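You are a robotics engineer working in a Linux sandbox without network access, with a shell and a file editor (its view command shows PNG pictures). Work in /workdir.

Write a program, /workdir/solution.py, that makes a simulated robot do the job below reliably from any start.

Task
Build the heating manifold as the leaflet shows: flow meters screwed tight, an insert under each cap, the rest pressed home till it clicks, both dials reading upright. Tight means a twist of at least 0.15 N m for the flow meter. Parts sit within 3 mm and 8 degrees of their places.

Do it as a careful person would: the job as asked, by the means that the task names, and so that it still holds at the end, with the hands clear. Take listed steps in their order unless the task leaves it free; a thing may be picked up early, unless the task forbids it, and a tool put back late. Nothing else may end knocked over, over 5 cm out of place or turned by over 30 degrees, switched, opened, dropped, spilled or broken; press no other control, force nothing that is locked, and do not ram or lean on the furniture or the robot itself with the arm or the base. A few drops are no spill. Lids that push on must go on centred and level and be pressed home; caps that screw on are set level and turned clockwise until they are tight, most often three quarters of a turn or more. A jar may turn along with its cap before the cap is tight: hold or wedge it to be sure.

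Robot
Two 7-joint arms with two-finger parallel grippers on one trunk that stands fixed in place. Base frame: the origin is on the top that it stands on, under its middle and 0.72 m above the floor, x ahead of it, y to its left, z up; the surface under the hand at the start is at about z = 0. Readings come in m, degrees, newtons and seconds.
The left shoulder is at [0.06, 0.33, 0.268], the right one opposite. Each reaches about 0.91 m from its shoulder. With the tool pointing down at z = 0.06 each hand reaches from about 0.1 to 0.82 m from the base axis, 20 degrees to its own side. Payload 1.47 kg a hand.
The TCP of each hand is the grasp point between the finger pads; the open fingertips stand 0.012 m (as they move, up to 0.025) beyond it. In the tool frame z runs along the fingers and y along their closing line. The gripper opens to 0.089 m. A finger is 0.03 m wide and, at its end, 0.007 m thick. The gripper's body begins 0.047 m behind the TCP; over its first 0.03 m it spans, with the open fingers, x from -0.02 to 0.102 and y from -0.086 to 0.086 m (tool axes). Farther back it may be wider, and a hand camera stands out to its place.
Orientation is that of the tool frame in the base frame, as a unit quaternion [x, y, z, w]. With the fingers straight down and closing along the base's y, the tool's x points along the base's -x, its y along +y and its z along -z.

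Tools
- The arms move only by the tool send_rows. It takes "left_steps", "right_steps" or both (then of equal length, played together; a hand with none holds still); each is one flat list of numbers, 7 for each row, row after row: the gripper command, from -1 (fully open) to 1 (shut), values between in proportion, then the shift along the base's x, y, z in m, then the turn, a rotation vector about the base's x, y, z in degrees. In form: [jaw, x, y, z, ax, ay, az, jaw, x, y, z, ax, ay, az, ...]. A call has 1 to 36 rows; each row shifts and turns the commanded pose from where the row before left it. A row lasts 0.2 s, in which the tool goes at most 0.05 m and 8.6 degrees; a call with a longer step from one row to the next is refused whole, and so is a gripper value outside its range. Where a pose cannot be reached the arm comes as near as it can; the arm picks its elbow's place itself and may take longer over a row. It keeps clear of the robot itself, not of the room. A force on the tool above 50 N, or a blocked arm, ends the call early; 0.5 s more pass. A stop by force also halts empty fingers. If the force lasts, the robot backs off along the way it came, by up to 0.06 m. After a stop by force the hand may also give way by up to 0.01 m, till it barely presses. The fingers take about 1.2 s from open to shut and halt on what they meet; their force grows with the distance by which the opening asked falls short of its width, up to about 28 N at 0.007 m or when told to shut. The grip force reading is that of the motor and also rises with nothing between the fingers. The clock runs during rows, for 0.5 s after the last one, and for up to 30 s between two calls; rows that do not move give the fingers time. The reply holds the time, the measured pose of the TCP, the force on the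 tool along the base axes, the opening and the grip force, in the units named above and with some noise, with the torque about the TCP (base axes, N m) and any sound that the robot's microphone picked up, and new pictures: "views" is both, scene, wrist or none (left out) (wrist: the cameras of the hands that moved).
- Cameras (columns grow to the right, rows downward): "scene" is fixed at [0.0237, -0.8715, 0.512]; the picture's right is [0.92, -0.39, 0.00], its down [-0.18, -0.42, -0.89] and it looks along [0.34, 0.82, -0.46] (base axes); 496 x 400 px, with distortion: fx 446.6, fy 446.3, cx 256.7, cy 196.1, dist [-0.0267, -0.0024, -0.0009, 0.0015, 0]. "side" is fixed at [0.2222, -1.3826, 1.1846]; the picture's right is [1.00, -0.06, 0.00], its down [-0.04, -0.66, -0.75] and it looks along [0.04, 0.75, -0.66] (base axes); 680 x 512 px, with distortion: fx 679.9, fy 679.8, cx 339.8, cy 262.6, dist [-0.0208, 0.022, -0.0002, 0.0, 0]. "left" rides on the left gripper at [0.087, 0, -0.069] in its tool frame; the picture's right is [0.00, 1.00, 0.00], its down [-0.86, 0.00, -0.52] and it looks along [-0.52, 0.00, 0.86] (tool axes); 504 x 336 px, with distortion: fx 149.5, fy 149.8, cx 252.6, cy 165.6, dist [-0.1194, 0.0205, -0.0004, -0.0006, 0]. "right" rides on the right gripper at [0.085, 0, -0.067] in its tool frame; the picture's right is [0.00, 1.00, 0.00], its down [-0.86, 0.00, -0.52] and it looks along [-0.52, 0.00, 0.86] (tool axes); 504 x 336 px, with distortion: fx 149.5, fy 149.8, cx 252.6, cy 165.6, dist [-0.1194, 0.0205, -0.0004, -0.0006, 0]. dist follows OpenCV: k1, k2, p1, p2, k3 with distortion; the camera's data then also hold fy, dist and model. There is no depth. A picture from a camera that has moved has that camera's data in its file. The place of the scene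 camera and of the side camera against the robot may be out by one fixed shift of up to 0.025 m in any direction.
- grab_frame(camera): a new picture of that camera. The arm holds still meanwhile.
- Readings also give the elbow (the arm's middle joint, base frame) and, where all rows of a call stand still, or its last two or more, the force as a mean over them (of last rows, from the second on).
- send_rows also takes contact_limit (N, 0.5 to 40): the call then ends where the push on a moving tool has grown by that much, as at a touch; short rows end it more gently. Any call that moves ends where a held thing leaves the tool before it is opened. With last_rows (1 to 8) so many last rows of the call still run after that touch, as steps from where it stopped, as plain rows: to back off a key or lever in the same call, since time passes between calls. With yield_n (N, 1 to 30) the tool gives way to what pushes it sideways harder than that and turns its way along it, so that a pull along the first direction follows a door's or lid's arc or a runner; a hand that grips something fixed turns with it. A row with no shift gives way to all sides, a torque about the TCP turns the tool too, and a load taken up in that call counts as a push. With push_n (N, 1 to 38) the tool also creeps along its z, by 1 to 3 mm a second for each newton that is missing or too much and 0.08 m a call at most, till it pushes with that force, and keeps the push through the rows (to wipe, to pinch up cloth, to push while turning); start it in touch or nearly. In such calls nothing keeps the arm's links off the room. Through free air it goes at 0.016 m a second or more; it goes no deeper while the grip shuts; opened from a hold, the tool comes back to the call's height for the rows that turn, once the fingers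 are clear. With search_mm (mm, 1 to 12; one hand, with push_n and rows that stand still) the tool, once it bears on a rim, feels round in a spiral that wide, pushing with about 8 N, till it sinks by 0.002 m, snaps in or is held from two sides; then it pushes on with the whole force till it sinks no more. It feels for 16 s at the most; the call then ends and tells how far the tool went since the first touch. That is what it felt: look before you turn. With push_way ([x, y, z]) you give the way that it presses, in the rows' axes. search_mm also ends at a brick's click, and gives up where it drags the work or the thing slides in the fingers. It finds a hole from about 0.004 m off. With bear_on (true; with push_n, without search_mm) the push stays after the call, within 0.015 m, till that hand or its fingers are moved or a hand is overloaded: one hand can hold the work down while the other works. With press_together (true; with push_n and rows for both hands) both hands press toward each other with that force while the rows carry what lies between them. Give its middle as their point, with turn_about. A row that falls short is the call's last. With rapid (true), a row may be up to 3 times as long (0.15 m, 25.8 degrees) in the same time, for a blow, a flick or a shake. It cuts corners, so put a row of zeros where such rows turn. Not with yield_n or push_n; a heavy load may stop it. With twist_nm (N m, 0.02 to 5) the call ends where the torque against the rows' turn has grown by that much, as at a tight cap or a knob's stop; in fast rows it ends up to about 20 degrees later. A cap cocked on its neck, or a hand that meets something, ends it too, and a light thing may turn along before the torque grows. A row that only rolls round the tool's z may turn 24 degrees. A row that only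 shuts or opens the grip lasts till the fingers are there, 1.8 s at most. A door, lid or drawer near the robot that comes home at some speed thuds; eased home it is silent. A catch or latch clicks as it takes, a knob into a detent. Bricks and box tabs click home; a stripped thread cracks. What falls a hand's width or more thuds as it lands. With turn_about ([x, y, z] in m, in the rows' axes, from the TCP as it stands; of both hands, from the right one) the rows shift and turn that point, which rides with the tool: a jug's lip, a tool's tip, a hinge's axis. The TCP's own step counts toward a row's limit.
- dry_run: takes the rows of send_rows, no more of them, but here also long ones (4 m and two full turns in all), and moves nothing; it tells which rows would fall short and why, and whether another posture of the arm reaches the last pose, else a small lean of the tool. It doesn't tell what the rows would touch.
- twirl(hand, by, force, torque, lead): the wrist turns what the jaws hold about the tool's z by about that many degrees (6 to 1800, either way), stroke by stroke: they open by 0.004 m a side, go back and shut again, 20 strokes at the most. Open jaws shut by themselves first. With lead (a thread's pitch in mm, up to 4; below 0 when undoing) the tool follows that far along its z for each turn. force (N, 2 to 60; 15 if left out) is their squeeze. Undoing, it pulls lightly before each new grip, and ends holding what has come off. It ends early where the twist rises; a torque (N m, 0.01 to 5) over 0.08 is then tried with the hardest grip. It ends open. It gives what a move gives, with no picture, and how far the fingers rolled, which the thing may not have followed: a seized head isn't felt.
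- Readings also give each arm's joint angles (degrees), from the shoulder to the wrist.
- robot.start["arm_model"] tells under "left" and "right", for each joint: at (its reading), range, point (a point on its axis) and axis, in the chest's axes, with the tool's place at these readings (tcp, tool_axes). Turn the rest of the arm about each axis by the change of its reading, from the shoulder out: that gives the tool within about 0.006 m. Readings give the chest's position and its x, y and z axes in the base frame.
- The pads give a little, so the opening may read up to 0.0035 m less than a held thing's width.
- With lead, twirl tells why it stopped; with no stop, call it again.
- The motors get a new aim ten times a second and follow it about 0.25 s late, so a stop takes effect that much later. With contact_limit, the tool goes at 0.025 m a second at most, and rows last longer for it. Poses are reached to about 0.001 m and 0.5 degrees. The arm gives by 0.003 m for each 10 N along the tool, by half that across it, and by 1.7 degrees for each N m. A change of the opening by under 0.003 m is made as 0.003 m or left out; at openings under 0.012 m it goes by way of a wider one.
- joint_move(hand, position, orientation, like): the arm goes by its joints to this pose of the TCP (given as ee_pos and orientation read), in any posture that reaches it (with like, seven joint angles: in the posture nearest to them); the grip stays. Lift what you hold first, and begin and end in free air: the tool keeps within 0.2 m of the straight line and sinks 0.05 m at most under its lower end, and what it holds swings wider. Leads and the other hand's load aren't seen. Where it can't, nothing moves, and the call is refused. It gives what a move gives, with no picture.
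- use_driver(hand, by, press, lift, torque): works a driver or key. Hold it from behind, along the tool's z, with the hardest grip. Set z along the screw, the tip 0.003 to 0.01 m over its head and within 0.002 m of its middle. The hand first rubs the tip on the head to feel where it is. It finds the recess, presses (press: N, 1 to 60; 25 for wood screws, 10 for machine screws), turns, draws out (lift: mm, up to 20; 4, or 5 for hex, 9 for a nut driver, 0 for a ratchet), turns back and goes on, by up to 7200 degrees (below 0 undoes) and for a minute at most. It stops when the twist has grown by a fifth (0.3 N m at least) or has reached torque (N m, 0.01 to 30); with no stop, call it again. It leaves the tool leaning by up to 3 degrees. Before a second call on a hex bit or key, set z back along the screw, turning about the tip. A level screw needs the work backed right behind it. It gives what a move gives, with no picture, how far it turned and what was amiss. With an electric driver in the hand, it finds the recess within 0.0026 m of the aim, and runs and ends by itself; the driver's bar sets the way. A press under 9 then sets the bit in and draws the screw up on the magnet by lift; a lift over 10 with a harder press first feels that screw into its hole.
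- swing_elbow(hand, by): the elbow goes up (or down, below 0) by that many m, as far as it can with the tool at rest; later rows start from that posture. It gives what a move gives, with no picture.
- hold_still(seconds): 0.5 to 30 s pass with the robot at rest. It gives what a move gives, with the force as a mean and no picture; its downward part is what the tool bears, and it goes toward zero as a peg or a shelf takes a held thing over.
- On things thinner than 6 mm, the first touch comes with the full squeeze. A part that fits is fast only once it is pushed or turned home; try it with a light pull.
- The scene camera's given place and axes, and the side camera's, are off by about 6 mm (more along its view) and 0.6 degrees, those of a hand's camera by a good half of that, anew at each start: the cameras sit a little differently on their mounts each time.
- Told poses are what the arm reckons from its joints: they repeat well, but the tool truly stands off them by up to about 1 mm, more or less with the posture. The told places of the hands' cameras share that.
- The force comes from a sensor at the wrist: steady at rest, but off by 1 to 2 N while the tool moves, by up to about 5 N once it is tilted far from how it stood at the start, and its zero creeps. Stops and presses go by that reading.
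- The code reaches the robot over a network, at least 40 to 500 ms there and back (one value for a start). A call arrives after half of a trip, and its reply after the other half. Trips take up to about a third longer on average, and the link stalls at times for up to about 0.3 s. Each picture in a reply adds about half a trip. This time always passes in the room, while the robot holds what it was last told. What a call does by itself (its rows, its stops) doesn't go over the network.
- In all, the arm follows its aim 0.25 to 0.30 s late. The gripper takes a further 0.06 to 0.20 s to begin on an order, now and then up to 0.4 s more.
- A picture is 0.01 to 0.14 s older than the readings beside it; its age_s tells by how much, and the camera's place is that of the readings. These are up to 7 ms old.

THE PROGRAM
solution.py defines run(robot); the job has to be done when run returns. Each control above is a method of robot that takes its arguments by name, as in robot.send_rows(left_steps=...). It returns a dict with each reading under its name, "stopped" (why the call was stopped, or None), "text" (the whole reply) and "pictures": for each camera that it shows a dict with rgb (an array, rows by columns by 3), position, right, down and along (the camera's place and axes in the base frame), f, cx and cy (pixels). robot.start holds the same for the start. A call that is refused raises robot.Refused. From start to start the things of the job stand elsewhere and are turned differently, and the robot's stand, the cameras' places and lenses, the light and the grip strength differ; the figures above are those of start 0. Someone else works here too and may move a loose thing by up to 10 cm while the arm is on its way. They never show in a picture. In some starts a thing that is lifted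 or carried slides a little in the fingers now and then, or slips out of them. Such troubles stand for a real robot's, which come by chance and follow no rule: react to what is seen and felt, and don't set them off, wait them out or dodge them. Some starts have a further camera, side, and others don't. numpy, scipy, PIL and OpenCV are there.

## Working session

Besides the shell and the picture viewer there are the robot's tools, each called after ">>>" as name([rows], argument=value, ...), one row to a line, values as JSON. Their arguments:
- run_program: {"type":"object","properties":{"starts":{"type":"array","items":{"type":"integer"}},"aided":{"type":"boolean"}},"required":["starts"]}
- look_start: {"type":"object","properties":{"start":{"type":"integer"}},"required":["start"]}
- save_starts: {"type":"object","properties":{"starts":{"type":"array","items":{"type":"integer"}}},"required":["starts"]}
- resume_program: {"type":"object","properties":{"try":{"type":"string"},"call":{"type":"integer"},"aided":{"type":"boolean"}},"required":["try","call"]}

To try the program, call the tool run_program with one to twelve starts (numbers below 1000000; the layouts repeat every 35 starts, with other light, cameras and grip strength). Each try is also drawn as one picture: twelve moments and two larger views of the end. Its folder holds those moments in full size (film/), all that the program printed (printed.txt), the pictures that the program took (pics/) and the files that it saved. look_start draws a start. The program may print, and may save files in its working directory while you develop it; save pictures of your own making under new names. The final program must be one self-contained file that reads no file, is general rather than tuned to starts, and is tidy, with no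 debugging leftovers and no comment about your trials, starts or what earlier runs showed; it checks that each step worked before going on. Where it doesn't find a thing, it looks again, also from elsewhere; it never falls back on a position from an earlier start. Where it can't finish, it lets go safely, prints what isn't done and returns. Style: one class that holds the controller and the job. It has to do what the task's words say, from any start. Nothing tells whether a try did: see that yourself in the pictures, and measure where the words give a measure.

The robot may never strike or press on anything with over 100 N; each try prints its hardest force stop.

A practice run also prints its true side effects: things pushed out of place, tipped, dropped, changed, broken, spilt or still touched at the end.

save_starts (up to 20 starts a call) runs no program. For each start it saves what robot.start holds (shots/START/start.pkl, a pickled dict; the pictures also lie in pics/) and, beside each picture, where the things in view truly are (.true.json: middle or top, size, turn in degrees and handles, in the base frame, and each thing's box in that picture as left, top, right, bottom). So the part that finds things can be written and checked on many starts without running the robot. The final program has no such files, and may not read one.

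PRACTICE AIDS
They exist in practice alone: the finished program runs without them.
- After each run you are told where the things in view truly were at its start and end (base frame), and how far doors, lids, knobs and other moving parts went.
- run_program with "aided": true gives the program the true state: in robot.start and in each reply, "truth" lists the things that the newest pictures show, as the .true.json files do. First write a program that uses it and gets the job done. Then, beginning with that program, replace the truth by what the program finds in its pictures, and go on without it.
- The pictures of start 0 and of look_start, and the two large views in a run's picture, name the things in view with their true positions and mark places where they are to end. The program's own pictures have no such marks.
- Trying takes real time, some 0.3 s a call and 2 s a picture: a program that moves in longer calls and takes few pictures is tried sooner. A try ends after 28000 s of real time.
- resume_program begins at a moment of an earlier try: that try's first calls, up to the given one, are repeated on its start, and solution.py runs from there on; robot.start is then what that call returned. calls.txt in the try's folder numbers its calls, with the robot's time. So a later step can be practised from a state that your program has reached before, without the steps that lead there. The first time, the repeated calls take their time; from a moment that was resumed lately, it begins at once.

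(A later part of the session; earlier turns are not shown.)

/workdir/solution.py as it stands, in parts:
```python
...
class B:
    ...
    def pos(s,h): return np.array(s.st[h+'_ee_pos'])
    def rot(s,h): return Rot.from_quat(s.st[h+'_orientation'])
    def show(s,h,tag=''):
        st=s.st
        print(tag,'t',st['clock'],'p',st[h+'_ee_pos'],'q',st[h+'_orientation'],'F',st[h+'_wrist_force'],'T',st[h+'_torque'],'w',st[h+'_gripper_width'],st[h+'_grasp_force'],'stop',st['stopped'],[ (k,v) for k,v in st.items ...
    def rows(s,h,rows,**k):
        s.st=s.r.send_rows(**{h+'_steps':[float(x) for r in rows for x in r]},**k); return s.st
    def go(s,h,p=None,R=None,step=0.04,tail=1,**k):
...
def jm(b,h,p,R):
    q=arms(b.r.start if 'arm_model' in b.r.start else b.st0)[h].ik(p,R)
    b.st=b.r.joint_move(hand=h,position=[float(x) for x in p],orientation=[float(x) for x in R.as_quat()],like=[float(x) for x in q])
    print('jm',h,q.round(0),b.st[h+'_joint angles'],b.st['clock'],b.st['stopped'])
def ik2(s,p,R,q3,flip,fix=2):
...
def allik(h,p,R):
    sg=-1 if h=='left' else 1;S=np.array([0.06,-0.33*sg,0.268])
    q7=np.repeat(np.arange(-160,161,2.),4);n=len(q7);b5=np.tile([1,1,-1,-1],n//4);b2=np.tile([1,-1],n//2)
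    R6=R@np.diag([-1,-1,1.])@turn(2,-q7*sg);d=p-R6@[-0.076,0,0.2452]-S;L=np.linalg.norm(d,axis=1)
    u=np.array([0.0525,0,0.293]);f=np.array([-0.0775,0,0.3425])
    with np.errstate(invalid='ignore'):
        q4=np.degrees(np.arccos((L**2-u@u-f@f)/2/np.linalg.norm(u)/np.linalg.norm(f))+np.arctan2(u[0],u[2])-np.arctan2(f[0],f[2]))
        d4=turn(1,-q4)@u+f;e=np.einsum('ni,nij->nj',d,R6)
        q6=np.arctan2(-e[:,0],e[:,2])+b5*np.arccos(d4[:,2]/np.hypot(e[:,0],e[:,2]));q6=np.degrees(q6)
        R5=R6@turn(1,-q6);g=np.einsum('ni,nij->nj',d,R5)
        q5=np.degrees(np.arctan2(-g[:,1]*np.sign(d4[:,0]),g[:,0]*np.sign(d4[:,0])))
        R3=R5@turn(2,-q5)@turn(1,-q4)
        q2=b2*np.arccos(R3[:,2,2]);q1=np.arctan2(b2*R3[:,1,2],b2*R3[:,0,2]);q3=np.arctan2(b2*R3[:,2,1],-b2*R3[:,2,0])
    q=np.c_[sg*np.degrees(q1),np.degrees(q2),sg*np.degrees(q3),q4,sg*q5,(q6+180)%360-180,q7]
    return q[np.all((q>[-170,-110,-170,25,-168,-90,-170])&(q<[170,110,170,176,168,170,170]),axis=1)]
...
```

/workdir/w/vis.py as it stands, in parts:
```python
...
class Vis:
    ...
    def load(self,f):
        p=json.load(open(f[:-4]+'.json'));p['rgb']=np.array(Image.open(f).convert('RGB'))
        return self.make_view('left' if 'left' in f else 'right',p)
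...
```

View /workdir/w/o.png

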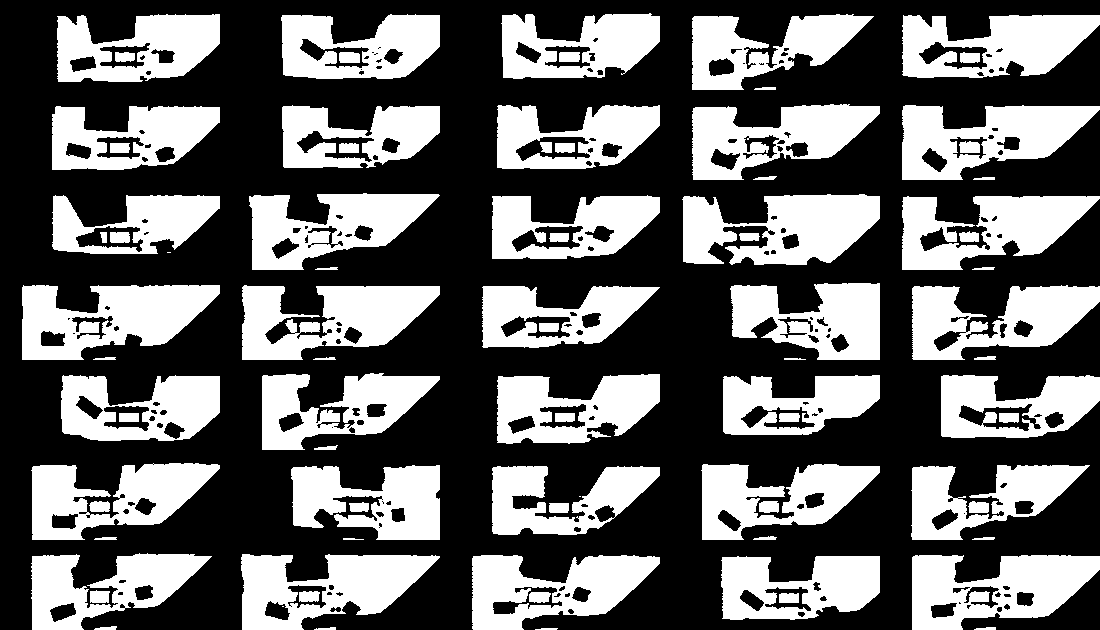

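```bash
mkdir -p /workdir/src; cd /workdir/src; cat > a_head.py <<'E'
"""Builds the heating manifold: finds the parts with the hand cameras and fits them in the leaflet's order.

Lengths are in m and angles in degrees. A pose is a 4 x 4 matrix in the base frame.
"""
import heapq
from types import SimpleNamespace as Record

import cv2
import numpy as np
from scipy.ndimage import minimum_filter1d
from scipy.optimize import least_squares
from scipy.spatial.transform import Rotation

# The arms, as they stand with all joints at zero, measured from the shoulder. The left one mirrors the right one.
MIRROR = {'right': 1, 'left': -1}
SHOULDER = np.array([0.06, -0.33, 0.268])
PIVOTS = np.array([(0, 0, 0), (0, 0, 0), (0, 0, 0.293), (0.0525, 0, 0.293), (-0.025, 0, 0.6355), (-0.025, 0, 0.6355),
                   (-0.101, 0, 0.7)])
TOOL_POINT = np.array([-0.101, 0, 0.8807])
LOWEST = np.array([-168, -110, -168, 28, -166, -88, -166])
HIGHEST = np.array([168, 110, 168, 175, 166, 170, 166])
PARKED = np.array([0, -20, 0, 60, 0, 140, 0.0])
LINKS = [  # joints before the link, its two ends, its radius
    (2, (0, 0.06, 0), (0, 0, 0.17), 0.052), (3, (0, 0, 0.17), (0.0525, -0.015, 0.293), 0.05),
    (4, (0.0525, -0.06, 0.293), (-0.025, 0, 0.45), 0.05), (5, (-0.025, 0, 0.45), (-0.025, -0.065, 0.6355), 0.043),
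    (6, (-0.025, 0, 0.6355), (-0.101, -0.015, 0.6355), 0.044), (6, (-0.101, 0, 0.62), (-0.101, 0, 0.74), 0.042)]
FULL_OPENING = 0.0888
FINGER_HALF = 0.015

# The manifold, from its middle on the bench: bars at x = +-BAR, everything else along y.
BAR = 0.065
PORTS = (-0.0825, -0.0275, 0.0275, 0.0825)
VENT_SOCKET, DIAL_SOCKET, SPINDLE = -0.145, 0.145, 0.2075
LEAFLET_LEAN, LEAFLET_HEIGHT = 30, 0.28

# The parts, with heights from their own foot. rest: the foot as laid out; seat: the foot when fitted; mouth: the foot
# where it first meets its place; width: between the jaws; tip: the lowest fingertip; lean: how far the tool may lean.
KINDS = {
    'flow meter': Record(rest=0.012, seat=0.065, mouth=0.077, width=0.027, tip=0.0185, lean=0, push=10),
    'valve insert': Record(rest=0.006, seat=0.0655, mouth=0.083, width=0.022, tip=0.0205, lean=15, push=12),
    'cap': Record(rest=0.0, seat=0.075, mouth=0.1, width=0.035, tip=0.008, lean=45, push=30),
    'air vent': Record(rest=0.014, seat=0.0655, mouth=0.077, width=0.029, tip=0.024, lean=30, push=30),
    'thermometer': Record(rest=0.006, seat=0.065, mouth=0.085, width=0.04, tip=0.022, lean=15, push=30),
    'handle': Record(rest=0.0, seat=0.071, mouth=0.082, width=0.016, tip=0.003, lean=30, push=30)}
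BLOCK_TOP = 0.024

# How much of red, green and blue tells a colour from what lies around it.
TINT = {'brass': (1.0, 0.0, -1.0), 'gilt': (-0.9, 1.9, -1.0), 'red': (1.0, -1.4, 0.0), 'blue': (-0.8, -0.2, 1.0),
        'black': (-0.33, -0.33, -0.33), 'white': (0.0, 0.0, 1.0)}
FREE_ROWS = 262
UP = np.array([0.0, 0.0, 1.0])


class ManifoldBuilder:
    """The controller of both arms and the job that they do."""

    def __init__(self, robot):
        self.robot = robot
        self.state = dict(robot.start)
        self.jaw = {hand: 1 - 2 * min(self.state[hand + '_gripper_width'] / FULL_OPENING, 1) for hand in MIRROR}
        self.mount = {hand: np.zeros(6) for hand in MIRROR}
        self.active = None
        self.held = None
        self.manifold = None
        self.parts = []
        self.jobs = []
        self.bench_x, self.bench_y = np.arange(0, 0.9, 0.005), np.arange(-1.2, 1.2, 0.005)
        self.bench = np.zeros((len(self.bench_x), len(self.bench_y)), bool)
        self.back_edge = np.full(len(self.bench_y), 0.45)
        self.left_edge = 1.2

    # ---------------------------------------------------------------- geometry

    @staticmethod
    def turn(axis, angle):
        """Rotation matrices about one of the three axes."""
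        angle = np.radians(np.asarray(angle, float))
        i, j = (axis + 1) % 3, (axis + 2) % 3
        matrix = np.zeros(angle.shape + (3, 3))
        matrix[..., axis, axis] = 1
        matrix[..., i, i] = matrix[..., j, j] = np.cos(angle)
        matrix[..., j, i] = np.sin(angle)
        matrix[..., i, j] = -np.sin(angle)
        return matrix

    def pose(self, x=0.0, y=0.0, z=0.0, yaw=0.0, pitch=0.0):
        matrix = np.eye(4)
        matrix[:3, :3] = self.turn(2, yaw) @ self.turn(1, pitch)
        matrix[:3, 3] = x, y, z
        return matrix

    @staticmethod
    def shifted(pose, by):
        pose = pose.copy()
        pose[:3, 3] += by
        return pose

    @staticmethod
    def apply(pose, points):
        return np.asarray(points, float) @ pose[:3, :3].T + pose[:3, 3]

    @staticmethod
    def yaw(pose):
        return np.degrees(np.arctan2(-pose[0, 1], pose[1, 1]))

    @staticmethod
    def disc(colour, radius, low, high, x=0.0, y=0.0):
        """A convex piece of a thing: an upright cylinder."""
        a = np.linspace(0, 2 * np.pi, 32, endpoint=False)
        ring = np.c_[x + radius * np.cos(a), y + radius * np.sin(a)]
        points = np.r_[np.c_[ring, np.full(32, low)], np.c_[ring, np.full(32, high)]]
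        return Record(colour=colour, points=points, column=(x, y, 0, 0, radius, high))

    @staticmethod
    def box(colour, xs, ys, zs):
        """A convex piece of a thing: a box between these limits."""
        points = np.array([(x, y, z) for x in xs for y in ys for z in zs], float)
        return Record(colour=colour, points=points,
                      column=(np.mean(xs), np.mean(ys), np.ptp(xs) / 2, np.ptp(ys) / 2, 0, max(zs)))

    def shape(self, kind, colour=None):
        """The pieces of a part. Those with a colour give the outline that the cameras follow."""
        disc, box = self.disc, self.box
        if kind == 'flow meter':
            return [disc('red', 0.0135, 0.0185, 0.0345), disc(None, 0.0065, 0.0345, 0.064), disc(None, 0.0075, 0, 0.0185)]
        if kind == 'valve insert':
            return [disc('gilt', 0.0105, 0.018, 0.029), disc(None, 0.002, 0.029, 0.035), disc(None, 0.007, 0, 0.018)]
        if kind == 'cap':
            return [disc('blue', 0.0175, 0, 0.029)]
        if kind == 'air vent':
            return [disc('white', 0.0145, 0.022, 0.048), disc('black', 0.0047, 0.048, 0.056), disc(None, 0.007, 0, 0.022)]
        if kind == 'thermometer':
            return [disc(colour, 0.02, 0.02, 0.034), disc('white', 0.017, 0.034, 0.0342), disc(None, 0.005, 0, 0.02)]
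        return [box(colour, (-0.0075, 0.0075), (-0.009, 0.009), (0, 0.0155)),
                box(colour, (-0.0035, 0.0035), (-0.027, 0.027), (0.008, 0.019))]

    def brass_shape(self):
        """The brass ports and spindles of the manifold."""
        pieces = []
        for y in PORTS:
            pieces += [self.disc('brass', 0.0135, 0.063, 0.0764, BAR, y), self.disc('brass', 0.017, 0.063, 0.075, -BAR, y),
                       self.disc('brass', 0.0135, 0.075, 0.0824, -BAR, y)]
        return pieces + [self.box('brass', (x - 0.0025, x + 0.0025), (SPINDLE - 0.004, SPINDLE + 0.004), (0.072, 0.082))
                         for x in (-BAR, BAR)]

    def steel_shape(self):
        """The bars of the manifold, their sockets and the straps that they stand on."""
        pieces = [self.box(None, (-0.11, 0.11), (y - 0.012, y + 0.012), (0, 0.008)) for y in (-0.11, 0.11)]
        for x in (-BAR, BAR):
            pieces += [self.box(None, (x - 0.017, x + 0.017), (-0.17, 0.18), (0.029, 0.063)),
                       self.box(None, (x - 0.014, x + 0.014), (-0.178, -0.17), (0.032, 0.06)),
                       self.box(None, (x - 0.021, x + 0.021), (0.175, 0.24), (0.026, 0.066)),
                       self.disc(None, 0.011, 0.063, 0.077, x, VENT_SOCKET),
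                       self.disc(None, 0.0105, 0.063, 0.085, x, DIAL_SOCKET)]
        return pieces

E
cat > b_arm.py <<'E'
    # ---------------------------------------------------------------- the arms' model

    def frames(self, hand, joints):
        """The frames of the links, and last of the tool, for each row of joint angles."""
        joints = np.atleast_2d(joints)
        side = MIRROR[hand]
        frame = np.tile(self.pose(*(SHOULDER * (1, side, 1))), (len(joints), 1, 1))
        frames = [frame]
        for i, pivot in enumerate(PIVOTS):
            step = np.tile(np.eye(4), (len(joints), 1, 1))
            step[:, :3, :3] = self.turn(1, joints[:, i]) if i % 2 else self.turn(2, side * joints[:, i])
            step[:, :3, 3] = pivot - step[:, :3, :3] @ pivot
            frame = frame @ step
            frames.append(frame)
        return frames + [frame @ self.pose(*TOOL_POINT, yaw=180)]

    def postures(self, hand, pose):
        """All postures that reach a pose, sampled along the last joint, and how awkward each one is."""
        side = MIRROR[hand]
        q7 = np.repeat(np.arange(-165, 165.1, 1.5), 4)
        wrist_way, shoulder_way = np.tile([1, 1, -1, -1], len(q7) // 4), np.tile([1, -1], len(q7) // 2)
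        upper, fore = PIVOTS[3], PIVOTS[4] - PIVOTS[3]
        flange = pose[:3, :3] @ self.turn(2, 180 - side * q7)
        span = pose[:3, 3] - flange @ (TOOL_POINT - PIVOTS[5]) - SHOULDER * (1, side, 1)
        with np.errstate(invalid='ignore'):
            bend = ((span ** 2).sum(1) - upper @ upper - fore @ fore) / np.sqrt(4 * (upper @ upper) * (fore @ fore))
            q4 = np.degrees(np.arccos(bend) + np.arctan2(upper[0], upper[2]) - np.arctan2(fore[0], fore[2]))
            in_fore = self.turn(1, -q4) @ upper + fore
            in_flange = np.einsum('ni,nij->nj', span, flange)
            q6 = np.degrees(np.arctan2(-in_flange[:, 0], in_flange[:, 2])
                            + wrist_way * np.arccos(in_fore[:, 2] / np.hypot(in_flange[:, 0], in_flange[:, 2])))
            wrist = flange @ self.turn(1, -q6)
            in_wrist = np.einsum('ni,nij->nj', span, wrist) * np.sign(in_fore[:, :1])
            q5 = np.degrees(np.arctan2(-in_wrist[:, 1], in_wrist[:, 0]))
            arm = wrist @ self.turn(2, -q5) @ self.turn(1, -q4)
            q2 = shoulder_way * np.degrees(np.arccos(arm[:, 2, 2]))
        q1 = np.degrees(np.arctan2(shoulder_way * arm[:, 1, 2], shoulder_way * arm[:, 0, 2]))
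        q3 = np.degrees(np.arctan2(shoulder_way * arm[:, 2, 1], -shoulder_way * arm[:, 2, 0]))
        lean = np.degrees(np.abs(np.arcsin(arm[:, 2, 1])))
        # With the elbow in an upright plane, the first and the third joint share one turn: the first takes it all.
        upright = lean < 1.5
        q1 = np.where(upright, (q1 + q3 + 180) % 360 - 180, q1)
        q2 = np.where(upright, q2 * np.cos(np.radians(q3)), q2)
        q3 = np.where(upright, 0, q3)
        joints = np.c_[side * q1, q2, side * q3, q4, side * q5, (q6 + 180) % 360 - 180, q7]
        spare = np.minimum(joints - LOWEST, HIGHEST - joints)
        cost = lean + 0.3 * np.abs(q3) + 0.2 * np.abs(q5) + np.maximum(10 - spare, 0).sum(1)
        good = np.all(spare > 0, axis=1) & (lean < 40) & (np.abs(q1) < 150)
        return joints[good], cost[good]

    def posture_near(self, hand, pose, like):
        joints, cost = self.postures(hand, pose)
        return joints[np.argmin(np.abs(joints - like).sum(1) + cost)] if len(joints) else None

    def arm_balls(self, hand, joints):
        """Balls that cover the links, as x, y, z and radius, for each row of joint angles."""
        frames = self.frames(hand, joints)
        balls = []
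        for index, first, last, radius in LINKS:
            local = np.linspace(first, last, 4) * (1, MIRROR[hand], 1)
            centres = local @ frames[index][:, :3, :3].transpose(0, 2, 1) + frames[index][:, None, :3, 3]
            balls.append(np.concatenate([centres, np.full(centres.shape[:2] + (1,), radius)], 2))
        return np.concatenate(balls, 1)

    @staticmethod
    def fingertip(width):
        """How far the fingertips stand beyond the TCP at an opening."""
        return 0.0255 - 0.013 * (width / FULL_OPENING) ** 3

    def tool_balls(self, width):
        """Balls that cover the fingers, the gripper, its camera and what it holds, in the tool's frame."""
        tip = self.fingertip(width)
        profile = [(0, 0), (0.0075, 0), (0.0075, 0.009), (0, 0.018), (0.0115, 0.018), (0.0115, 0.029), (0.017, 0.04),
                   (0.027, 0.052), (0.037, 0.064)]
        balls = [(x, side * (width / 2 + out), tip - back, 0.0005 + 0.05 * back)
                 for x in np.linspace(-FINGER_HALF, FINGER_HALF, 7) for side in (-1, 1) for out, back in profile]
        balls += [(x, y, -0.064, 0.02) for x in (-0.018, 0, 0.018) for y in np.linspace(-0.05, 0.05, 6)]
        balls += [(x, y, -0.079, 0.023) for x in (0.06, 0.093) for y in (-0.012, 0.012)]
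        balls += [(-0.04, y, -0.094, 0.024) for y in (-0.02, 0, 0.02)] + [(0, 0, z, 0.056) for z in (-0.105, -0.14)]
        return np.array(balls)

    def moved_balls(self, pose, balls):
        return np.c_[self.apply(pose, balls[:, :3]), balls[:, 3]]

    def part_balls(self, part, pose):
        points = np.concatenate([piece.points[::max(1, len(piece.points) // 16)] for piece in part.shape])
        return np.c_[self.apply(pose, points), np.zeros(len(points))]

    # ---------------------------------------------------------------- the room's model

    def columns(self, shape, pose):
        """Upright columns that hold a thing: x, y, yaw, two half widths, the corners' radius and the top."""
        if pose[2, 2] < 0.98:
            points = self.apply(pose, np.concatenate([piece.points for piece in shape]))
            (x, y), size, yaw = cv2.minAreaRect((1000 * points[:, :2]).astype(np.float32))
            return [(x / 1000, y / 1000, yaw, size[0] / 2000, size[1] / 2000, 0, points[:, 2].max())]
        return [(*self.apply(pose, (x, y, 0))[:2], self.yaw(pose), a, b, radius, top + pose[2, 3])
                for x, y, a, b, radius, top in (piece.column for piece in shape)]

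    def room(self, hand, without=None):
        """What this hand has to keep clear of."""
        columns = [(0, 0, 0, 0, 0, 0.07, 0.1), (-0.03, 0, 0, 0.03, 0, 0.035, 1.0)]
        if self.manifold is not None:
            columns += self.columns(self.steel_shape() + self.brass_shape(), self.manifold)
        for part in self.parts:
            if part is not without and part is not self.held:
                columns += self.columns(part.shape, part.pose)
            if part.stand is not None:
                columns.append((*part.stand, 0, 0, 0, 0.045, BLOCK_TOP))
        other = self.other(hand)
        joints = self.joints(other) if self.active is None else PARKED
        tool = self.moved_balls(self.frames(other, joints)[-1][0], self.tool_balls(FULL_OPENING)[::7])
        return Record(columns=np.array(columns), balls=np.r_[self.arm_balls(other, joints)[0], tool])

    def gaps(self, room, balls, bases=True):
        """The gap from each ball (rows) to each thing in the room (columns)."""
        x, y, z, radius = balls.reshape(-1, 4).T[:, :, None]
        columns = room.columns
        if bases:
            columns = np.r_[columns, [(SHOULDER[0], side * SHOULDER[1], 0, 0, 0, size, top)
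                                      for side in (-1, 1) for size, top in ((0.066, 0.03), (0.056, 0.32))]]
        cx, cy, yaw, a, b, corner, top = columns.T
        cos, sin = np.cos(np.radians(yaw)), np.sin(np.radians(yaw))
        aside = np.hypot(np.maximum(np.abs((x - cx) * cos + (y - cy) * sin) - a, 0),
                         np.maximum(np.abs((y - cy) * cos - (x - cx) * sin) - b, 0)) - corner
        above = z - top
        things = np.where((aside > 0) & (above > 0), np.hypot(aside, above), np.maximum(aside, above))
        lean = np.radians(LEAFLET_LEAN)
        leaflet = (np.interp(y, self.bench_y, self.back_edge) - x) * np.cos(lean) + z * np.sin(lean)
        ox, oy, oz, size = room.balls.T
        other_arm = (np.sqrt((x - ox) ** 2 + (y - oy) ** 2 + (z - oz) ** 2) - size).min(1, keepdims=True) - 0.015
        return np.c_[things, z, self.left_edge - y, np.maximum(leaflet, z - LEAFLET_HEIGHT) - 0.005, other_arm] - radius

    def carried_balls(self, hand):
        balls = self.tool_balls(self.opening(hand))
        if self.held is not None and hand == self.active:
            balls = np.r_[balls, self.part_balls(self.held, self.held.hold)]
        return balls

    def clearance(self, hand, joints, room, tool):
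        """The least gap between the room and an arm, for each row of joint angles."""
        poses = self.frames(hand, joints)[-1]
        arm = self.arm_balls(hand, joints)
        gripper = np.array([self.moved_balls(pose, tool) for pose in poses])
        return np.min([self.gaps(room, balls, bases).reshape(len(poses), -1).min(1)
                       for balls, bases in ((arm[:, :12], False), (arm[:, 12:], True), (gripper, True))], axis=0)

    # ---------------------------------------------------------------- moving

    @staticmethod
    def other(hand):
        return 'left' if hand == 'right' else 'right'

    def joints(self, hand):
        return np.array(self.state[hand + '_joint angles'], float)

    def opening(self, hand):
        return self.state[hand + '_gripper_width']

    def tool(self, hand):
        pose = self.pose(*self.state[hand + '_ee_pos'])
        pose[:3, :3] = Rotation.from_quat(self.state[hand + '_orientation']).as_matrix()
        return pose

    def call(self, control, **arguments):
        """Runs one of the robot's controls and keeps its readings."""
        reply = getattr(self.robot, control)(**arguments)
        self.state.update(reply)
        return reply

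    def rows(self, hand, steps, **options):
        flat = [float(value) for step in steps for value in (self.jaw[hand], *step)]
        return self.call('send_rows', **{hand + '_steps': flat}, **options)

    def set_jaws(self, hand, width):
        self.jaw[hand] = float(np.clip(1 - 2 * width / FULL_OPENING, -1, 1))
        return self.rows(hand, np.zeros((1, 6)))

    def glide(self, hand, pose, step=0.025, **options):
        """Takes the tool straight to a pose near by."""
        now = self.tool(hand)
        shift = pose[:3, 3] - now[:3, 3]
        twist = Rotation.from_matrix(pose[:3, :3] @ now[:3, :3].T).as_rotvec(degrees=True)
        count = int(np.clip(np.ceil(max(np.linalg.norm(shift) / step, np.linalg.norm(twist) / 5)), 1, 36))
        return self.rows(hand, np.tile(np.r_[shift, twist] / count, (count, 1)), **options)

    def way_is_free(self, hand, first, last, room, tool):
        """Whether the joints can run evenly from one posture to another."""
        path = np.linspace(first, last, int(np.clip(np.abs(last - first).max() / 3, 8, 40)))
        points = self.frames(hand, path)[-1][:, :3, 3]
        stray = np.linalg.norm(points - np.linspace(points[0], points[-1], len(points)), axis=1)
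        if stray.max() > 0.18 or points[:, 2].min() < min(points[0, 2], points[-1, 2]) - 0.04:
            return False
        gaps = self.clearance(hand, path, room, tool)
        away = np.minimum(np.linalg.norm(points - points[0], axis=1), np.linalg.norm(points - points[-1], axis=1))
        needed = np.minimum(min(gaps[0], gaps[-1], 0.01) - 0.002 + 0.2 * away, 0.025)
        return bool(np.all(gaps > needed) and gaps.min() > min(gaps[0] - 0.002, 0))

    def route(self, hand, goal, barred):
        """The postures on a free way to the goal, by way of raised ones where the straight way is not free."""
        start = self.joints(hand)
        room, tool = self.room(hand), self.carried_balls(hand)
        tool = np.r_[tool[:126:3], tool[126:]]
        if (start.round(-1).tobytes(), goal.round(-1).tobytes()) not in barred \
                and self.way_is_free(hand, start, goal, room, tool):
            return [goal]
        nodes = [start, goal, PARKED]
        for joints in (start, goal):
            pose = self.frames(hand, joints)[-1][0]
            raised = [self.posture_near(hand, self.shifted(pose, lift * UP), joints) for lift in (0.06, 0.13)]
            nodes += [q for q in raised if q is not None] + [joints - (0, by, 0, 0, 0, -by, 0) for by in (12, 30)]
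        nodes += [(start + goal) / 2 - (0, by, 0, 0, 0, -by, 0) for by in (15, 35)]
        nodes += [np.r_[joints[0] + joints[2], PARKED[1:4], joints[4], 60, joints[6]] for joints in (start, goal)]
        nodes = nodes[:3] + [np.clip(q, LOWEST, HIGHEST) for q in nodes[3:]]
        queue, done = [(0.0, [0])], set()
        while queue:
            cost, way = heapq.heappop(queue)
            if way[-1] in done:
                continue
            if len(way) > 1:
                first, last = nodes[way[-2]], nodes[way[-1]]
                if (first.round(-1).tobytes(), last.round(-1).tobytes()) in barred \
                        or not self.way_is_free(hand, first, last, room, tool):
                    continue
            if way[-1] == 1:
                return [nodes[i] for i in way[1:]]
            done.add(way[-1])
            for i in set(range(len(nodes))) - done:
                heapq.heappush(queue, (cost + 40 + np.linalg.norm(nodes[i] - nodes[way[-1]]), way + [i]))
        return None

    def travel(self, hand, goal, pose=None):
        """Takes an arm through free air to a posture, and tells whether it got there."""
        barred = set()
        for _ in range(10):
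            way = self.route(hand, goal, barred)
            if way is None:
                return False
            start, joints = self.joints(hand), way[0]
            aim = pose if len(way) == 1 and pose is not None else self.frames(hand, joints)[-1][0]
            leg = (start.round(-1).tobytes(), joints.round(-1).tobytes())
            try:
                reply = self.call('joint_move', hand=hand, position=aim[:3, 3].tolist(), like=joints.tolist(),
                                  orientation=Rotation.from_matrix(aim[:3, :3]).as_quat().tolist())
            except self.robot.Refused:
                barred.add(leg)
                if len(barred) > 3:
                    return False
                continue
            if reply['stopped']:
                return False
            if len(way) == 1:
                return True
        return False

    def take_over(self, hand):
        """Parks the other arm, so that this one has the bench to itself."""
        other = self.other(hand)
        if np.abs(self.joints(other) - PARKED).max() > 25 and not self.travel(other, PARKED):
            raise RuntimeError(f'the {other} arm found no way to its parking place')
        self.active = hand

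E
cat > c_see.py <<'E'
    # ---------------------------------------------------------------- cameras

    def make_view(self, hand, picture):
        """A hand camera's picture, balanced on the gripper's grey body, with its camera's data."""
        rgb = picture['rgb'].astype(np.float32)
        grey = np.median(rgb[-30:-5, 190:320].reshape(-1, 3), axis=0)
        rgb *= grey.mean() / grey
        return Record(hand=hand, rgb=cv2.GaussianBlur(rgb, (0, 0), 0.6), tool=self.tool(hand), width=self.opening(hand),
                      position=np.array(picture['position'], float),
                      axes=np.array([picture[key] for key in ('right', 'down', 'along')], float),
                      focal=np.array([picture['f'], picture.get('fy', picture['f'])]),
                      centre=np.array([picture['cx'], picture['cy']]), dist=np.array(picture['dist'], float))

    def take_view(self, hand):
        return self.make_view(hand, self.robot.grab_frame(camera=hand)['pictures'][hand])

    def camera(self, view):
        """The true place and axes of a view's camera."""
        error = self.mount[view.hand]
        return view.position + error[:3] @ view.axes, cv2.Rodrigues(error[3:])[0] @ view.axes

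    def project(self, view, points):
        origin, axes = self.camera(view)
        seen = (np.asarray(points) - origin) @ axes.T
        depth = np.maximum(seen[..., 2], 0.2 * np.linalg.norm(seen, axis=-1))
        x, y = seen[..., 0] / depth, seen[..., 1] / depth
        k1, k2, p1, p2, k3 = view.dist
        r2 = x * x + y * y
        gain = 1 + r2 * (k1 + r2 * (k2 + r2 * k3))
        bent = [x * gain + 2 * p1 * x * y + p2 * (r2 + 2 * x * x), y * gain + p1 * (r2 + 2 * y * y) + 2 * p2 * x * y]
        return np.stack(bent, -1) * view.focal + view.centre

    def sample(self, view, image, points):
        """An image's values where these points of the room show in it; zero outside."""
        at = self.project(view, points).astype(np.float32)
        return cv2.remap(image, at[..., 0], at[..., 1], cv2.INTER_LINEAR)

    @staticmethod
    def plane(xs, ys, z):
        return np.stack(np.meshgrid(xs, ys, [z], indexing='ij'), -1)[:, :, 0]

    def note_bench(self, view):
        """Adds the green bench that a view shows to the map; the wall and the leaflet stand where it ends."""
        red, green, blue = cv2.split(cv2.GaussianBlur(view.rgb, (0, 0), 1.0))
        mask = ((green > 1.06 * np.maximum(red, blue)) & (green > 25)).astype(np.float32)
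        mask = cv2.morphologyEx(mask, cv2.MORPH_OPEN, np.ones((5, 5), np.uint8))
        mask[FREE_ROWS:] = 0
        self.bench |= self.sample(view, mask, self.plane(self.bench_x, self.bench_y, 0)) > 0.5
        seen = self.bench.sum(0) > 15
        if seen.any():
            edge = self.bench_x[::-1][np.argmax(self.bench[::-1], axis=0)]
            self.back_edge = minimum_filter1d(np.where(seen, np.maximum(edge, 0.42), 0.45), 15)
            self.left_edge = max(self.bench_y[seen].max(), 0.47)

    def spot_manifold(self, views):
        """The rough pose of the manifold: where the two rows of brass ports show best."""
        cell = 0.003
        xs, ys = np.arange(0.1, 0.6, cell), np.arange(-0.6, 0.7, cell)
        radius = np.hypot(*np.mgrid[-10:11, -10:11]) * cell
        inner, outer = radius < 0.014, (radius > 0.018) & (radius < 0.026)
        kernel = (inner / inner.sum() - outer / outer.sum()).astype(np.float32)
        spots = 0
        for view in views:
            red, green, blue = cv2.split(view.rgb)
            brass = np.clip((np.minimum(red, 1.3 * green) - blue) / (view.rgb.max(2) + 15), 0, 1)
            brass[FREE_ROWS:] = 0
            spots = np.maximum(spots, cv2.filter2D(self.sample(view, brass, self.plane(xs, ys, 0.07)), -1, kernel))
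        best, pose = 0, None
        for yaw in range(-15, 16):
            shifts = self.apply(self.pose(yaw=yaw), [(x, y, 0) for x in (-BAR, BAR) for y in PORTS]) / cell
            score = np.mean([cv2.warpAffine(spots, np.float32([[1, 0, -dy], [0, 1, -dx]]), spots.shape[::-1])
                             for dx, dy, _ in shifts], axis=0)
            i, j = np.unravel_index(score.argmax(), score.shape)
            if score[i, j] > best:
                best, pose = score[i, j], self.pose(xs[i], ys[j], 0, yaw)
        return pose, best

    def viewpoints(self, hand, spot, height):
        """Poses and postures from which a hand's camera looks down on a spot, the handiest first."""
        base = SHOULDER[:2] * (1, MIRROR[hand])
        room, tool = self.room(hand), self.carried_balls(hand)
        found = []
        for yaw in range(0, 360, 30):
            wish = spot[:2] - self.turn(2, yaw)[:2, 0] * -0.02
            reach = np.linalg.norm(wish - base)
            point = base + (wish - base) * np.clip(reach, 0.28, 0.62) / reach
            pose = self.pose(*point, height, yaw, 180)
            joints, cost = self.postures(hand, pose)
            if not len(joints):
                continue
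            joints = joints[cost.argmin()]
            behind = (spot[:2] - point) @ pose[:2, 0]
            off = np.linalg.norm(spot[:2] - point) + 2 * max(-0.04 - behind, 0)
            if self.clearance(hand, joints, room, tool)[0] > 0.025:
                effort = cost.min() + 0.1 * np.linalg.norm(joints - self.joints(hand))
                found.append(Record(pose=pose, joints=joints, yaw=yaw, off=off, cost=effort + 400 * off))
        return sorted(found, key=lambda option: option.cost)

    def look_at(self, hand, spot, height=0.2, unlike=()):
        """A view of a spot from above, turned away from the given earlier views."""
        self.take_over(hand)
        options = self.viewpoints(hand, np.asarray(spot), height)
        for option in options:
            apart = [abs((option.yaw - self.yaw(view.tool) + 180) % 360 - 180) for view in unlike]
            option.cost += 2 * max(90 - min(apart, default=90), 0)
        for option in sorted(options, key=lambda option: option.cost)[:4]:
            if self.travel(hand, option.joints, option.pose):
                view = self.take_view(hand)
                self.note_bench(view)
                return view
        return None

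E
cat > z_survey.py <<'E'
    def run(self):
        import pickle
        views = [self.make_view(hand, self.robot.start['pictures'][hand]) for hand in MIRROR]
        for view in views:
            self.note_bench(view)
        self.manifold, score = self.spot_manifold(views)
        print('manifold', self.manifold[:2, 3], score, self.left_edge)
        out = []
        for hand in MIRROR:
            seen = []
            self.take_over(hand)
            self.set_jaws(hand, FULL_OPENING)
            for y, height in ((-0.06, 0.17), (0.0, 0.22), (0.08, 0.17)):
                seen.append(self.look_at(hand, self.apply(self.manifold, (0, y, 0)), height, [v for v in seen if v]))
            out += [('cal', v) for v in seen]
            for x, y in ((-0.12, -0.28), (0.06, -0.28), (-0.02, -0.42), (-0.04, 0.38), (-0.04, 0.38)):
                spot = self.apply(self.manifold, (x, y, 0))
                reach = {h: abs(np.linalg.norm(spot[:2] - SHOULDER[:2] * (1, MIRROR[h])) - 0.43) for h in MIRROR}
                if min(reach, key=reach.get) == hand:
                    out.append(('parts', self.look_at(hand, spot, 0.2 if y < 0 or out[-1][0] == 'cal' else 0.16, [out[-1][1]] if y > 0 else [])))
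        print(self.state['clock'], [t for t, v in out if v is None])
        for t, v in out:
            if v: v.rgb = np.clip(v.rgb.round(), 0, 255).astype(np.uint8)
        pickle.dump(dict(views=out, manifold=self.manifold, truth=self.robot.start.get('truth')), open('survey.pkl', 'wb'))


def run(robot):
    ManifoldBuilder(robot).run()
E
cat > fake.py <<'E'
"""Kinematic stand-in for the robot, to test the planner offline."""
import pickle, numpy as np, time
from scipy.spatial.transform import Rotation
class Refused(Exception): pass
class Fake:
    Refused=Refused
    def __init__(s,n):
        s.start=pickle.load(open(f'/workdir/shots/{n}/start.pkl','rb'));s.st=dict(s.start);s.log=[];s.st['stopped']=None
    def joint_move(s,hand,position,orientation,like):
        s.log.append((hand[0],np.round(like).astype(int).tolist()))
        s.st.update({hand+'_ee_pos':position,hand+'_orientation':orientation,hand+'_joint angles':like});return dict(s.st)
    def send_rows(s,**k): return dict(s.st)
    def grab_frame(s,camera): return {'pictures':{camera:s.start['pictures'][camera]}}
E
cat a_head.py b_arm.py c_see.py z_survey.py > ../solution.py
cat > t_off.py <<'E'
import sys;sys.path.insert(0,'/workdir')
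from solution import *
from fake import *
import os;os.chdir('/tmp')
for n in map(int,sys.argv[1:]):
    r=Fake(n);b=ManifoldBuilder(r);nb=b.note_bench;cnt=[0]
    def note(v):
        cnt[0]+=1
        if cnt[0]<=2: nb(v)
    b.note_bench=note
    for h in MIRROR: print(np.abs(b.frames(h,b.joints(h))[-1][0]-b.tool(h)).max().round(4),end=' ')
    t=time.time();b.run();print(n,round(time.time()-t,1),len(r.log))
    if len(sys.argv)<4:
        for l in r.log: print(l)
E
python3 t_off.py 0 18
```

```text
0.0029 0.0019 manifold [ 0.325 -0.045] 0.36771446 0.6249999999999611Traceback (most recent call last):
  File "/workdir/src/t_off.py", line 12, in <module>
    t=time.time();b.run();print(n,round(time.time()-t,1),len(r.log))
                  ~~~~~^^
  File "/workdir/solution.py", line 550, in run
    out.append(('parts', self.look_at(hand, spot, 0.2 if y < 0 or out[-1][0] == 'cal' else 0.16, [out[-1][1]] if y > 0 else [])))
                         ~~~~~~~~~~~~^^^^^^^^^^^^^^^^^^^^^^^^^^^^^^^^^^^^^^^^^^^^^^^^^^^^^^^^^^^^^^^^^^^^^^^^^^^^^^^^^^^^^^^^^^
  File "/workdir/solution.py", line 522, in look_at
    apart = [abs((option.yaw - self.yaw(view.tool) + 180) % 360 - 180) for view in unlike]
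                                        ^^^^^^^^^
AttributeError: 'NoneType' object has no attribute 'tool'
```

```bash
cd /workdir/src; sed -i 's/\[out\[-1\]\[1\]\] if y > 0 else \[\]/[out[-1][1]] if y > 0 and out[-1][1] else []/' z_survey.py; cat a_head.py b_arm.py c_see.py z_survey.py > ../solution.py; python3 t_off.py 0 18; cat > t_dbg.py <<'E'
import sys;sys.path.insert(0,'/workdir')
from solution import *
from fake import *
np.set_printoptions(precision=3,suppress=True,linewidth=170)
r=Fake(0);b=ManifoldBuilder(r)
views=[b.make_view(h,r.start['pictures'][h]) for h in MIRROR]
for v in views:b.note_bench(v)
b.manifold=b.spot_manifold(views)[0]
b.take_over('left')
for yaw in range(0,360,60):
    P=b.pose(0.28,0.335,0.2,yaw,180);j,c=b.postures('left',P)
    if len(j):
        q=j[c.argmin()];print(yaw,q,c.min(),b.clearance('left',q,b.room('left'),b.carried_balls('left')),np.abs(b.frames('left',q)[-1][0]-P).max())
    P=b.pose(0.36,0.335,0.2,yaw,180);j,c=b.postures('left',P)
    if len(j):
        q=j[c.argmin()];print(' ',yaw,q,c.min(),b.clearance('left',q,b.room('left'),b.carried_balls('left')),np.abs(b.frames('left',q)[-1][0]-P).max())
E
python3 t_dbg.py
```

```text
0.0029 0.0019 manifold [ 0.325 -0.045] 0.36771446 0.6249999999999611
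0.0 ['parts']
0 0.5 12
('l', [0, -20, 0, 60, 0, 140, 0])
('r', [38, -16, 0, 144, -1, 52, -141])
('r', [45, -18, 0, 137, 0, 61, -45])
('r', [56, -2, 0, 129, 1, 52, 56])
('r', [4, -29, 0, 149, -1, 60, 64])
('r', [-29, -37, 0, 155, 0, 63, 2])
('r', [0, -20, 0, 60, 0, 140, 0])
('l', [59, 7, 0, 118, 0, 54, -2])
('l', [57, -2, 0, 120, 0, 61, 87])
('l', [45, -9, 0, 137, 0, 52, -105])
('l', [-5, -34, 0, 159, 1, 55, -126])
('l', [-4, -34, 0, 159, 0, 55, -34])
0.0016 0.0021 manifold [ 0.325 -0.195] 0.36106053 0.4849999999999641
0.0 []
18 0.5 15
('l', [0, -20, 0, 60, 0, 140, 0])
('r', [17, -35, 0, 158, 1, 57, 16])
('r', [24, -36, 0, 151, -1, 66, -66])
('r', [37, -17, 0, 145, -1, 52, -142])
('r', [-49, -37, 0, 155, 0, 63, -140])
('r', [-26, -18, 0, 140, 1, 58, -147])
('r', [-52, -14, 0, 137, 1, 57, -142])
('r', [6, -10, 0, 116, 0, 73, -144])
('r', [65, 25, 0, 95, 0, 60, -146])
('r', [64, 20, 0, 103, -1, 57, -56])
('r', [0, -20, 0, 60, 0, 140, 0])
('l', [33, -9, 0, 71, 0, 118, 3])
('l', [66, 32, 0, 83, 0, 65, 6])
('l', [61, 23, 0, 88, 0, 69, -88])
('l', [61, 13, 0, 111, 0, 56, 92])
0 [-20.07  -55.734  16.162 162.344  13.934  72.797 165.   ] 29.9348110693367 [0.048] 2.510564933940276e-16
  0 [-28.15  -35.772  24.74  150.996  15.919  63.116 165.   ] 33.76611450045793 [0.128] 2.6988800913008284e-16
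60 [  -1.336  -53.677   -0.     162.746    0.203   70.931 -121.5  ] 0.2326179715067852 [0.086] 0.0033500389841472477
  60 [  -1.041  -32.495   -0.     151.472    0.621   61.026 -121.5  ] 0.6670648490970599 [0.137] 0.009474713943479087
120 [ -1.336 -53.677  -0.    162.746   0.203  70.931 -61.5  ] 0.23261797150677624 [0.084] 0.0033500389841471037
  120 [ -1.041 -32.495  -0.    151.472   0.621  61.026 -61.5  ] 0.6670648490970491 [0.149] 0.009474713943478938
180 [ -1.336 -53.677  -0.    162.746   0.203  70.931  -1.5  ] 0.23261797150679517 [0.1] 0.003350038984147373
  180 [ -1.041 -32.495  -0.    151.472   0.621  61.026  -1.5  ] 0.6670648490970701 [0.148] 0.009474713943479214
240 [ -1.336 -53.677  -0.    162.746   0.203  70.931  58.5  ] 0.2326179715067159 [0.086] 0.003350038984146199
  240 [ -1.041 -32.495  -0.    151.472   0.621  61.026  58.5  ] 0.6670648490969892 [0.137] 0.009474713943478041
300 [ -1.336 -53.677  -0.    162.746   0.203  70.931 118.5  ] 0.23261797150677951 [0.084] 0.003350038984147129
  300 [ -1.041 -32.495  -0.    151.472   0.621  61.026 118.5  ] 0.6670648490970577 [0.152] 0.009474713943479022
```

```bash
cd /workdir/src; cat >> t_dbg.py <<'E'
print('----')
for yaw in range(0,360,60):
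    P=b.pose(0.194,-0.275,0.2,yaw,180);j,c=b.postures('left',P)
    if len(j):
        q=j[c.argmin()];room=b.room('left');g=b.gaps(room,b.moved_balls(P,b.carried_balls('left')));a=b.gaps(room,b.arm_balls('left',q)[0,12:])
        print(yaw,q,c.min(),b.clearance('left',q,room,b.carried_balls('left')),g.shape,g.min(),g.min(0).argmin(),a.min(),a.min(0).argmin())
for o in b.viewpoints('left',np.array([0.205,-0.325,0]),0.2): print(o.yaw,o.joints,o.cost,b.route('left',o.joints,set()))
print(b.frames('right',PARKED)[-1][0])
E
python3 t_dbg.py | sed -n '/----/,$p'
```

```text
----
0 [  77.923   30.938   -0.      79.518   -0.851   69.544 -102.   ] 0.9669765222924798 [-0.05] (153, 36) -0.046976750471402096 35 0.040672631315342954 35
60 [ 77.923  30.938  -0.     79.518  -0.851  69.544 -42.   ] 0.9669765222924886 [-0.01] (153, 36) -0.008053400555741398 35 0.040672631315342954 35
120 [77.923 30.938 -0.    79.518 -0.851 69.544 18.   ] 0.9669765222925202 [-0.006] (153, 36) -0.003943543197368896 35 0.040672631315342954 35
180 [77.923 30.938 -0.    79.518 -0.851 69.544 78.   ] 0.966976522292473 [0.004] (153, 36) 0.006657564991146531 35 0.04067263131534309 35
240 [ 77.923  30.938  -0.     79.518  -0.851  69.544 138.   ] 0.9669765222925817 [-0.01] (153, 36) -0.00805340055574137 35 0.040672631315342676 35
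300 [  77.923   30.938   -0.      79.518   -0.851   69.544 -162.   ] 6.966976522292489 [-0.006] (153, 36) -0.003943543197368896 35 0.04067263131534276 35
[[ 1.     0.     0.     0.246]
 [ 0.    -1.     0.    -0.33 ]
 [ 0.     0.    -1.     0.628]
 [ 0.     0.     0.     1.   ]]
```

```bash
cd /workdir/src; python3 - <<'E'
s=open('c_see.py').read()
old=s[s.index("        base = SHOULDER[:2] * (1, MIRROR[hand])\n        room"):s.index("            pose = self.pose(*point, height")]
new='''        room, tool = self.room(hand), self.carried_balls(hand)
        found = []
        for yaw in range(0, 360, 30):
            point = spot[:2] + 0.02 * self.turn(2, yaw)[:2, 0]
            point[0] = np.clip(point[0], 0.18, 0.45)
            for side, nearest, farthest in ((-MIRROR[hand], 0.22, 2), (MIRROR[hand], 0.28, 0.62)):
                base = SHOULDER[:2] * (1, side)
                reach = np.linalg.norm(point - base)
                point = base + (point - base) * np.clip(reach, nearest, farthest) / reach
'''
s=s.replace(old,new);open('c_see.py','w').write(s)
E
cat a_head.py b_arm.py c_see.py z_survey.py > ../solution.py; python3 t_off.py $(seq 0 34) | paste - - - | cut -c1-150
```

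```text
0.0029 0.0019 manifold [ 0.325 -0.045] 0.36771446 0.6249999999999611	0.0 []	0 0.4 13
0.0019 0.0017 manifold [ 0.316 -0.096] 0.3696674 0.5799999999999621	0.0 []	1 0.4 13
0.0014 0.001 manifold [ 0.331 -0.096] 0.36129534 0.5799999999999621	0.0 []	2 0.4 13
0.0019 0.0015 manifold [0.322 0.21 ] 0.31060505 0.8749999999999558	0.0 []	3 0.5 14
0.0012 0.0017 manifold [0.325 0.306] 0.38082156 0.9749999999999537	0.0 []	4 0.5 14
0.0017 0.0022 manifold [0.316 0.006] 0.3452623 0.6749999999999601	0.0 []	5 0.4 13
0.0014 0.0019 manifold [ 0.322 -0.09 ] 0.36874652 0.5799999999999621	0.0 []	6 0.4 13
0.0022 0.0014 manifold [ 0.322 -0.048] 0.35728943 0.6249999999999611	0.0 []	7 0.4 13
0.0013 0.0014 manifold [0.325 0.204] 0.33645025 0.8749999999999558	0.0 []	8 0.5 14
0.0017 0.0016 manifold [0.322 0.3  ] 0.3628143 0.9749999999999537	0.0 []	9 0.5 14
0.0021 0.0017 manifold [0.322 0.006] 0.3745968 0.6699999999999602	0.0 []	10 0.5 14
0.0016 0.0017 manifold [0.328 0.213] 0.35562864 0.8999999999999553	0.0 []	11 0.5 14
0.0018 0.0021 manifold [0.325 0.009] 0.36768365 0.6749999999999601	0.0 []	12 0.4 13
0.0021 0.0018 manifold [0.325 0.303] 0.29188794 0.9699999999999538	0.0 []	13 0.5 14
0.0013 0.0018 manifold [0.328 0.303] 0.33974287 0.9749999999999537	0.0 []	14 0.5 14
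0.0012 0.0019 manifold [0.319 0.309] 0.3360355 0.9799999999999536	0.0 []	15 0.5 14
0.0019 0.002 manifold [0.325 0.3  ] 0.33654532 0.9749999999999537	0.0 []	16 0.5 14
0.0018 0.0016 manifold [0.328 0.123] 0.34905654 0.774999999999958	0.0 []	17 0.5 14
0.0016 0.0021 manifold [ 0.325 -0.195] 0.36106053 0.4849999999999641	0.0 []	18 0.5 15
0.0016 0.0015 manifold [0.325 0.207] 0.32828707 0.8749999999999558	0.0 []	19 0.5 14
0.0015 0.0015 manifold [ 0.325 -0.09 ] 0.36536124 0.5899999999999619	0.0 []	20 0.4 13
0.0026 0.0018 manifold [0.325 0.102] 0.33838904 0.7799999999999578	0.0 []	21 0.5 14
0.0013 0.002 manifold [ 0.322 -0.048] 0.3282417 0.6249999999999611	0.0 []	22 0.5 13
0.0015 0.0021 manifold [ 0.322 -0.09 ] 0.3910796 0.5699999999999623	0.0 []	23 0.5 13
0.0019 0.0013 manifold [ 0.322 -0.09 ] 0.3649247 0.5899999999999619	0.0 []	24 0.5 13
0.0026 0.0015 manifold [0.328 0.201] 0.34042084 0.8799999999999557	0.0 []	25 0.5 14
0.0017 0.0013 manifold [ 0.325 -0.192] 0.30286446 0.4849999999999641	0.0 []	26 0.6 16
0.0015 0.0021 manifold [0.322 0.009] 0.33958364 0.6749999999999601	0.0 []	27 0.5 13
0.0015 0.0017 manifold [0.325 0.108] 0.3183639 0.7799999999999578	0.0 []	28 0.5 14
0.0017 0.002 manifold [0.328 0.207] 0.31875995 0.8799999999999557	0.0 []	29 0.5 14
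0.0014 0.0014 manifold [0.328 0.207] 0.341409 0.8799999999999557	0.0 []	30 0.5 14
0.0024 0.0021 manifold [0.331 0.306] 0.35659146 0.9849999999999535	0.0 []	31 0.5 14
0.0012 0.0023 manifold [0.322 0.21 ] 0.35153168 0.8749999999999558	0.0 []	32 0.5 14
0.0019 0.0016 manifold [ 0.319 -0.09 ] 0.37275517 0.5799999999999621	0.0 []	33 0.5 13
0.0017 0.0013 manifold [0.322 0.207] 0.3112179 0.8799999999999557	0.0 []	34 0.5 14
```

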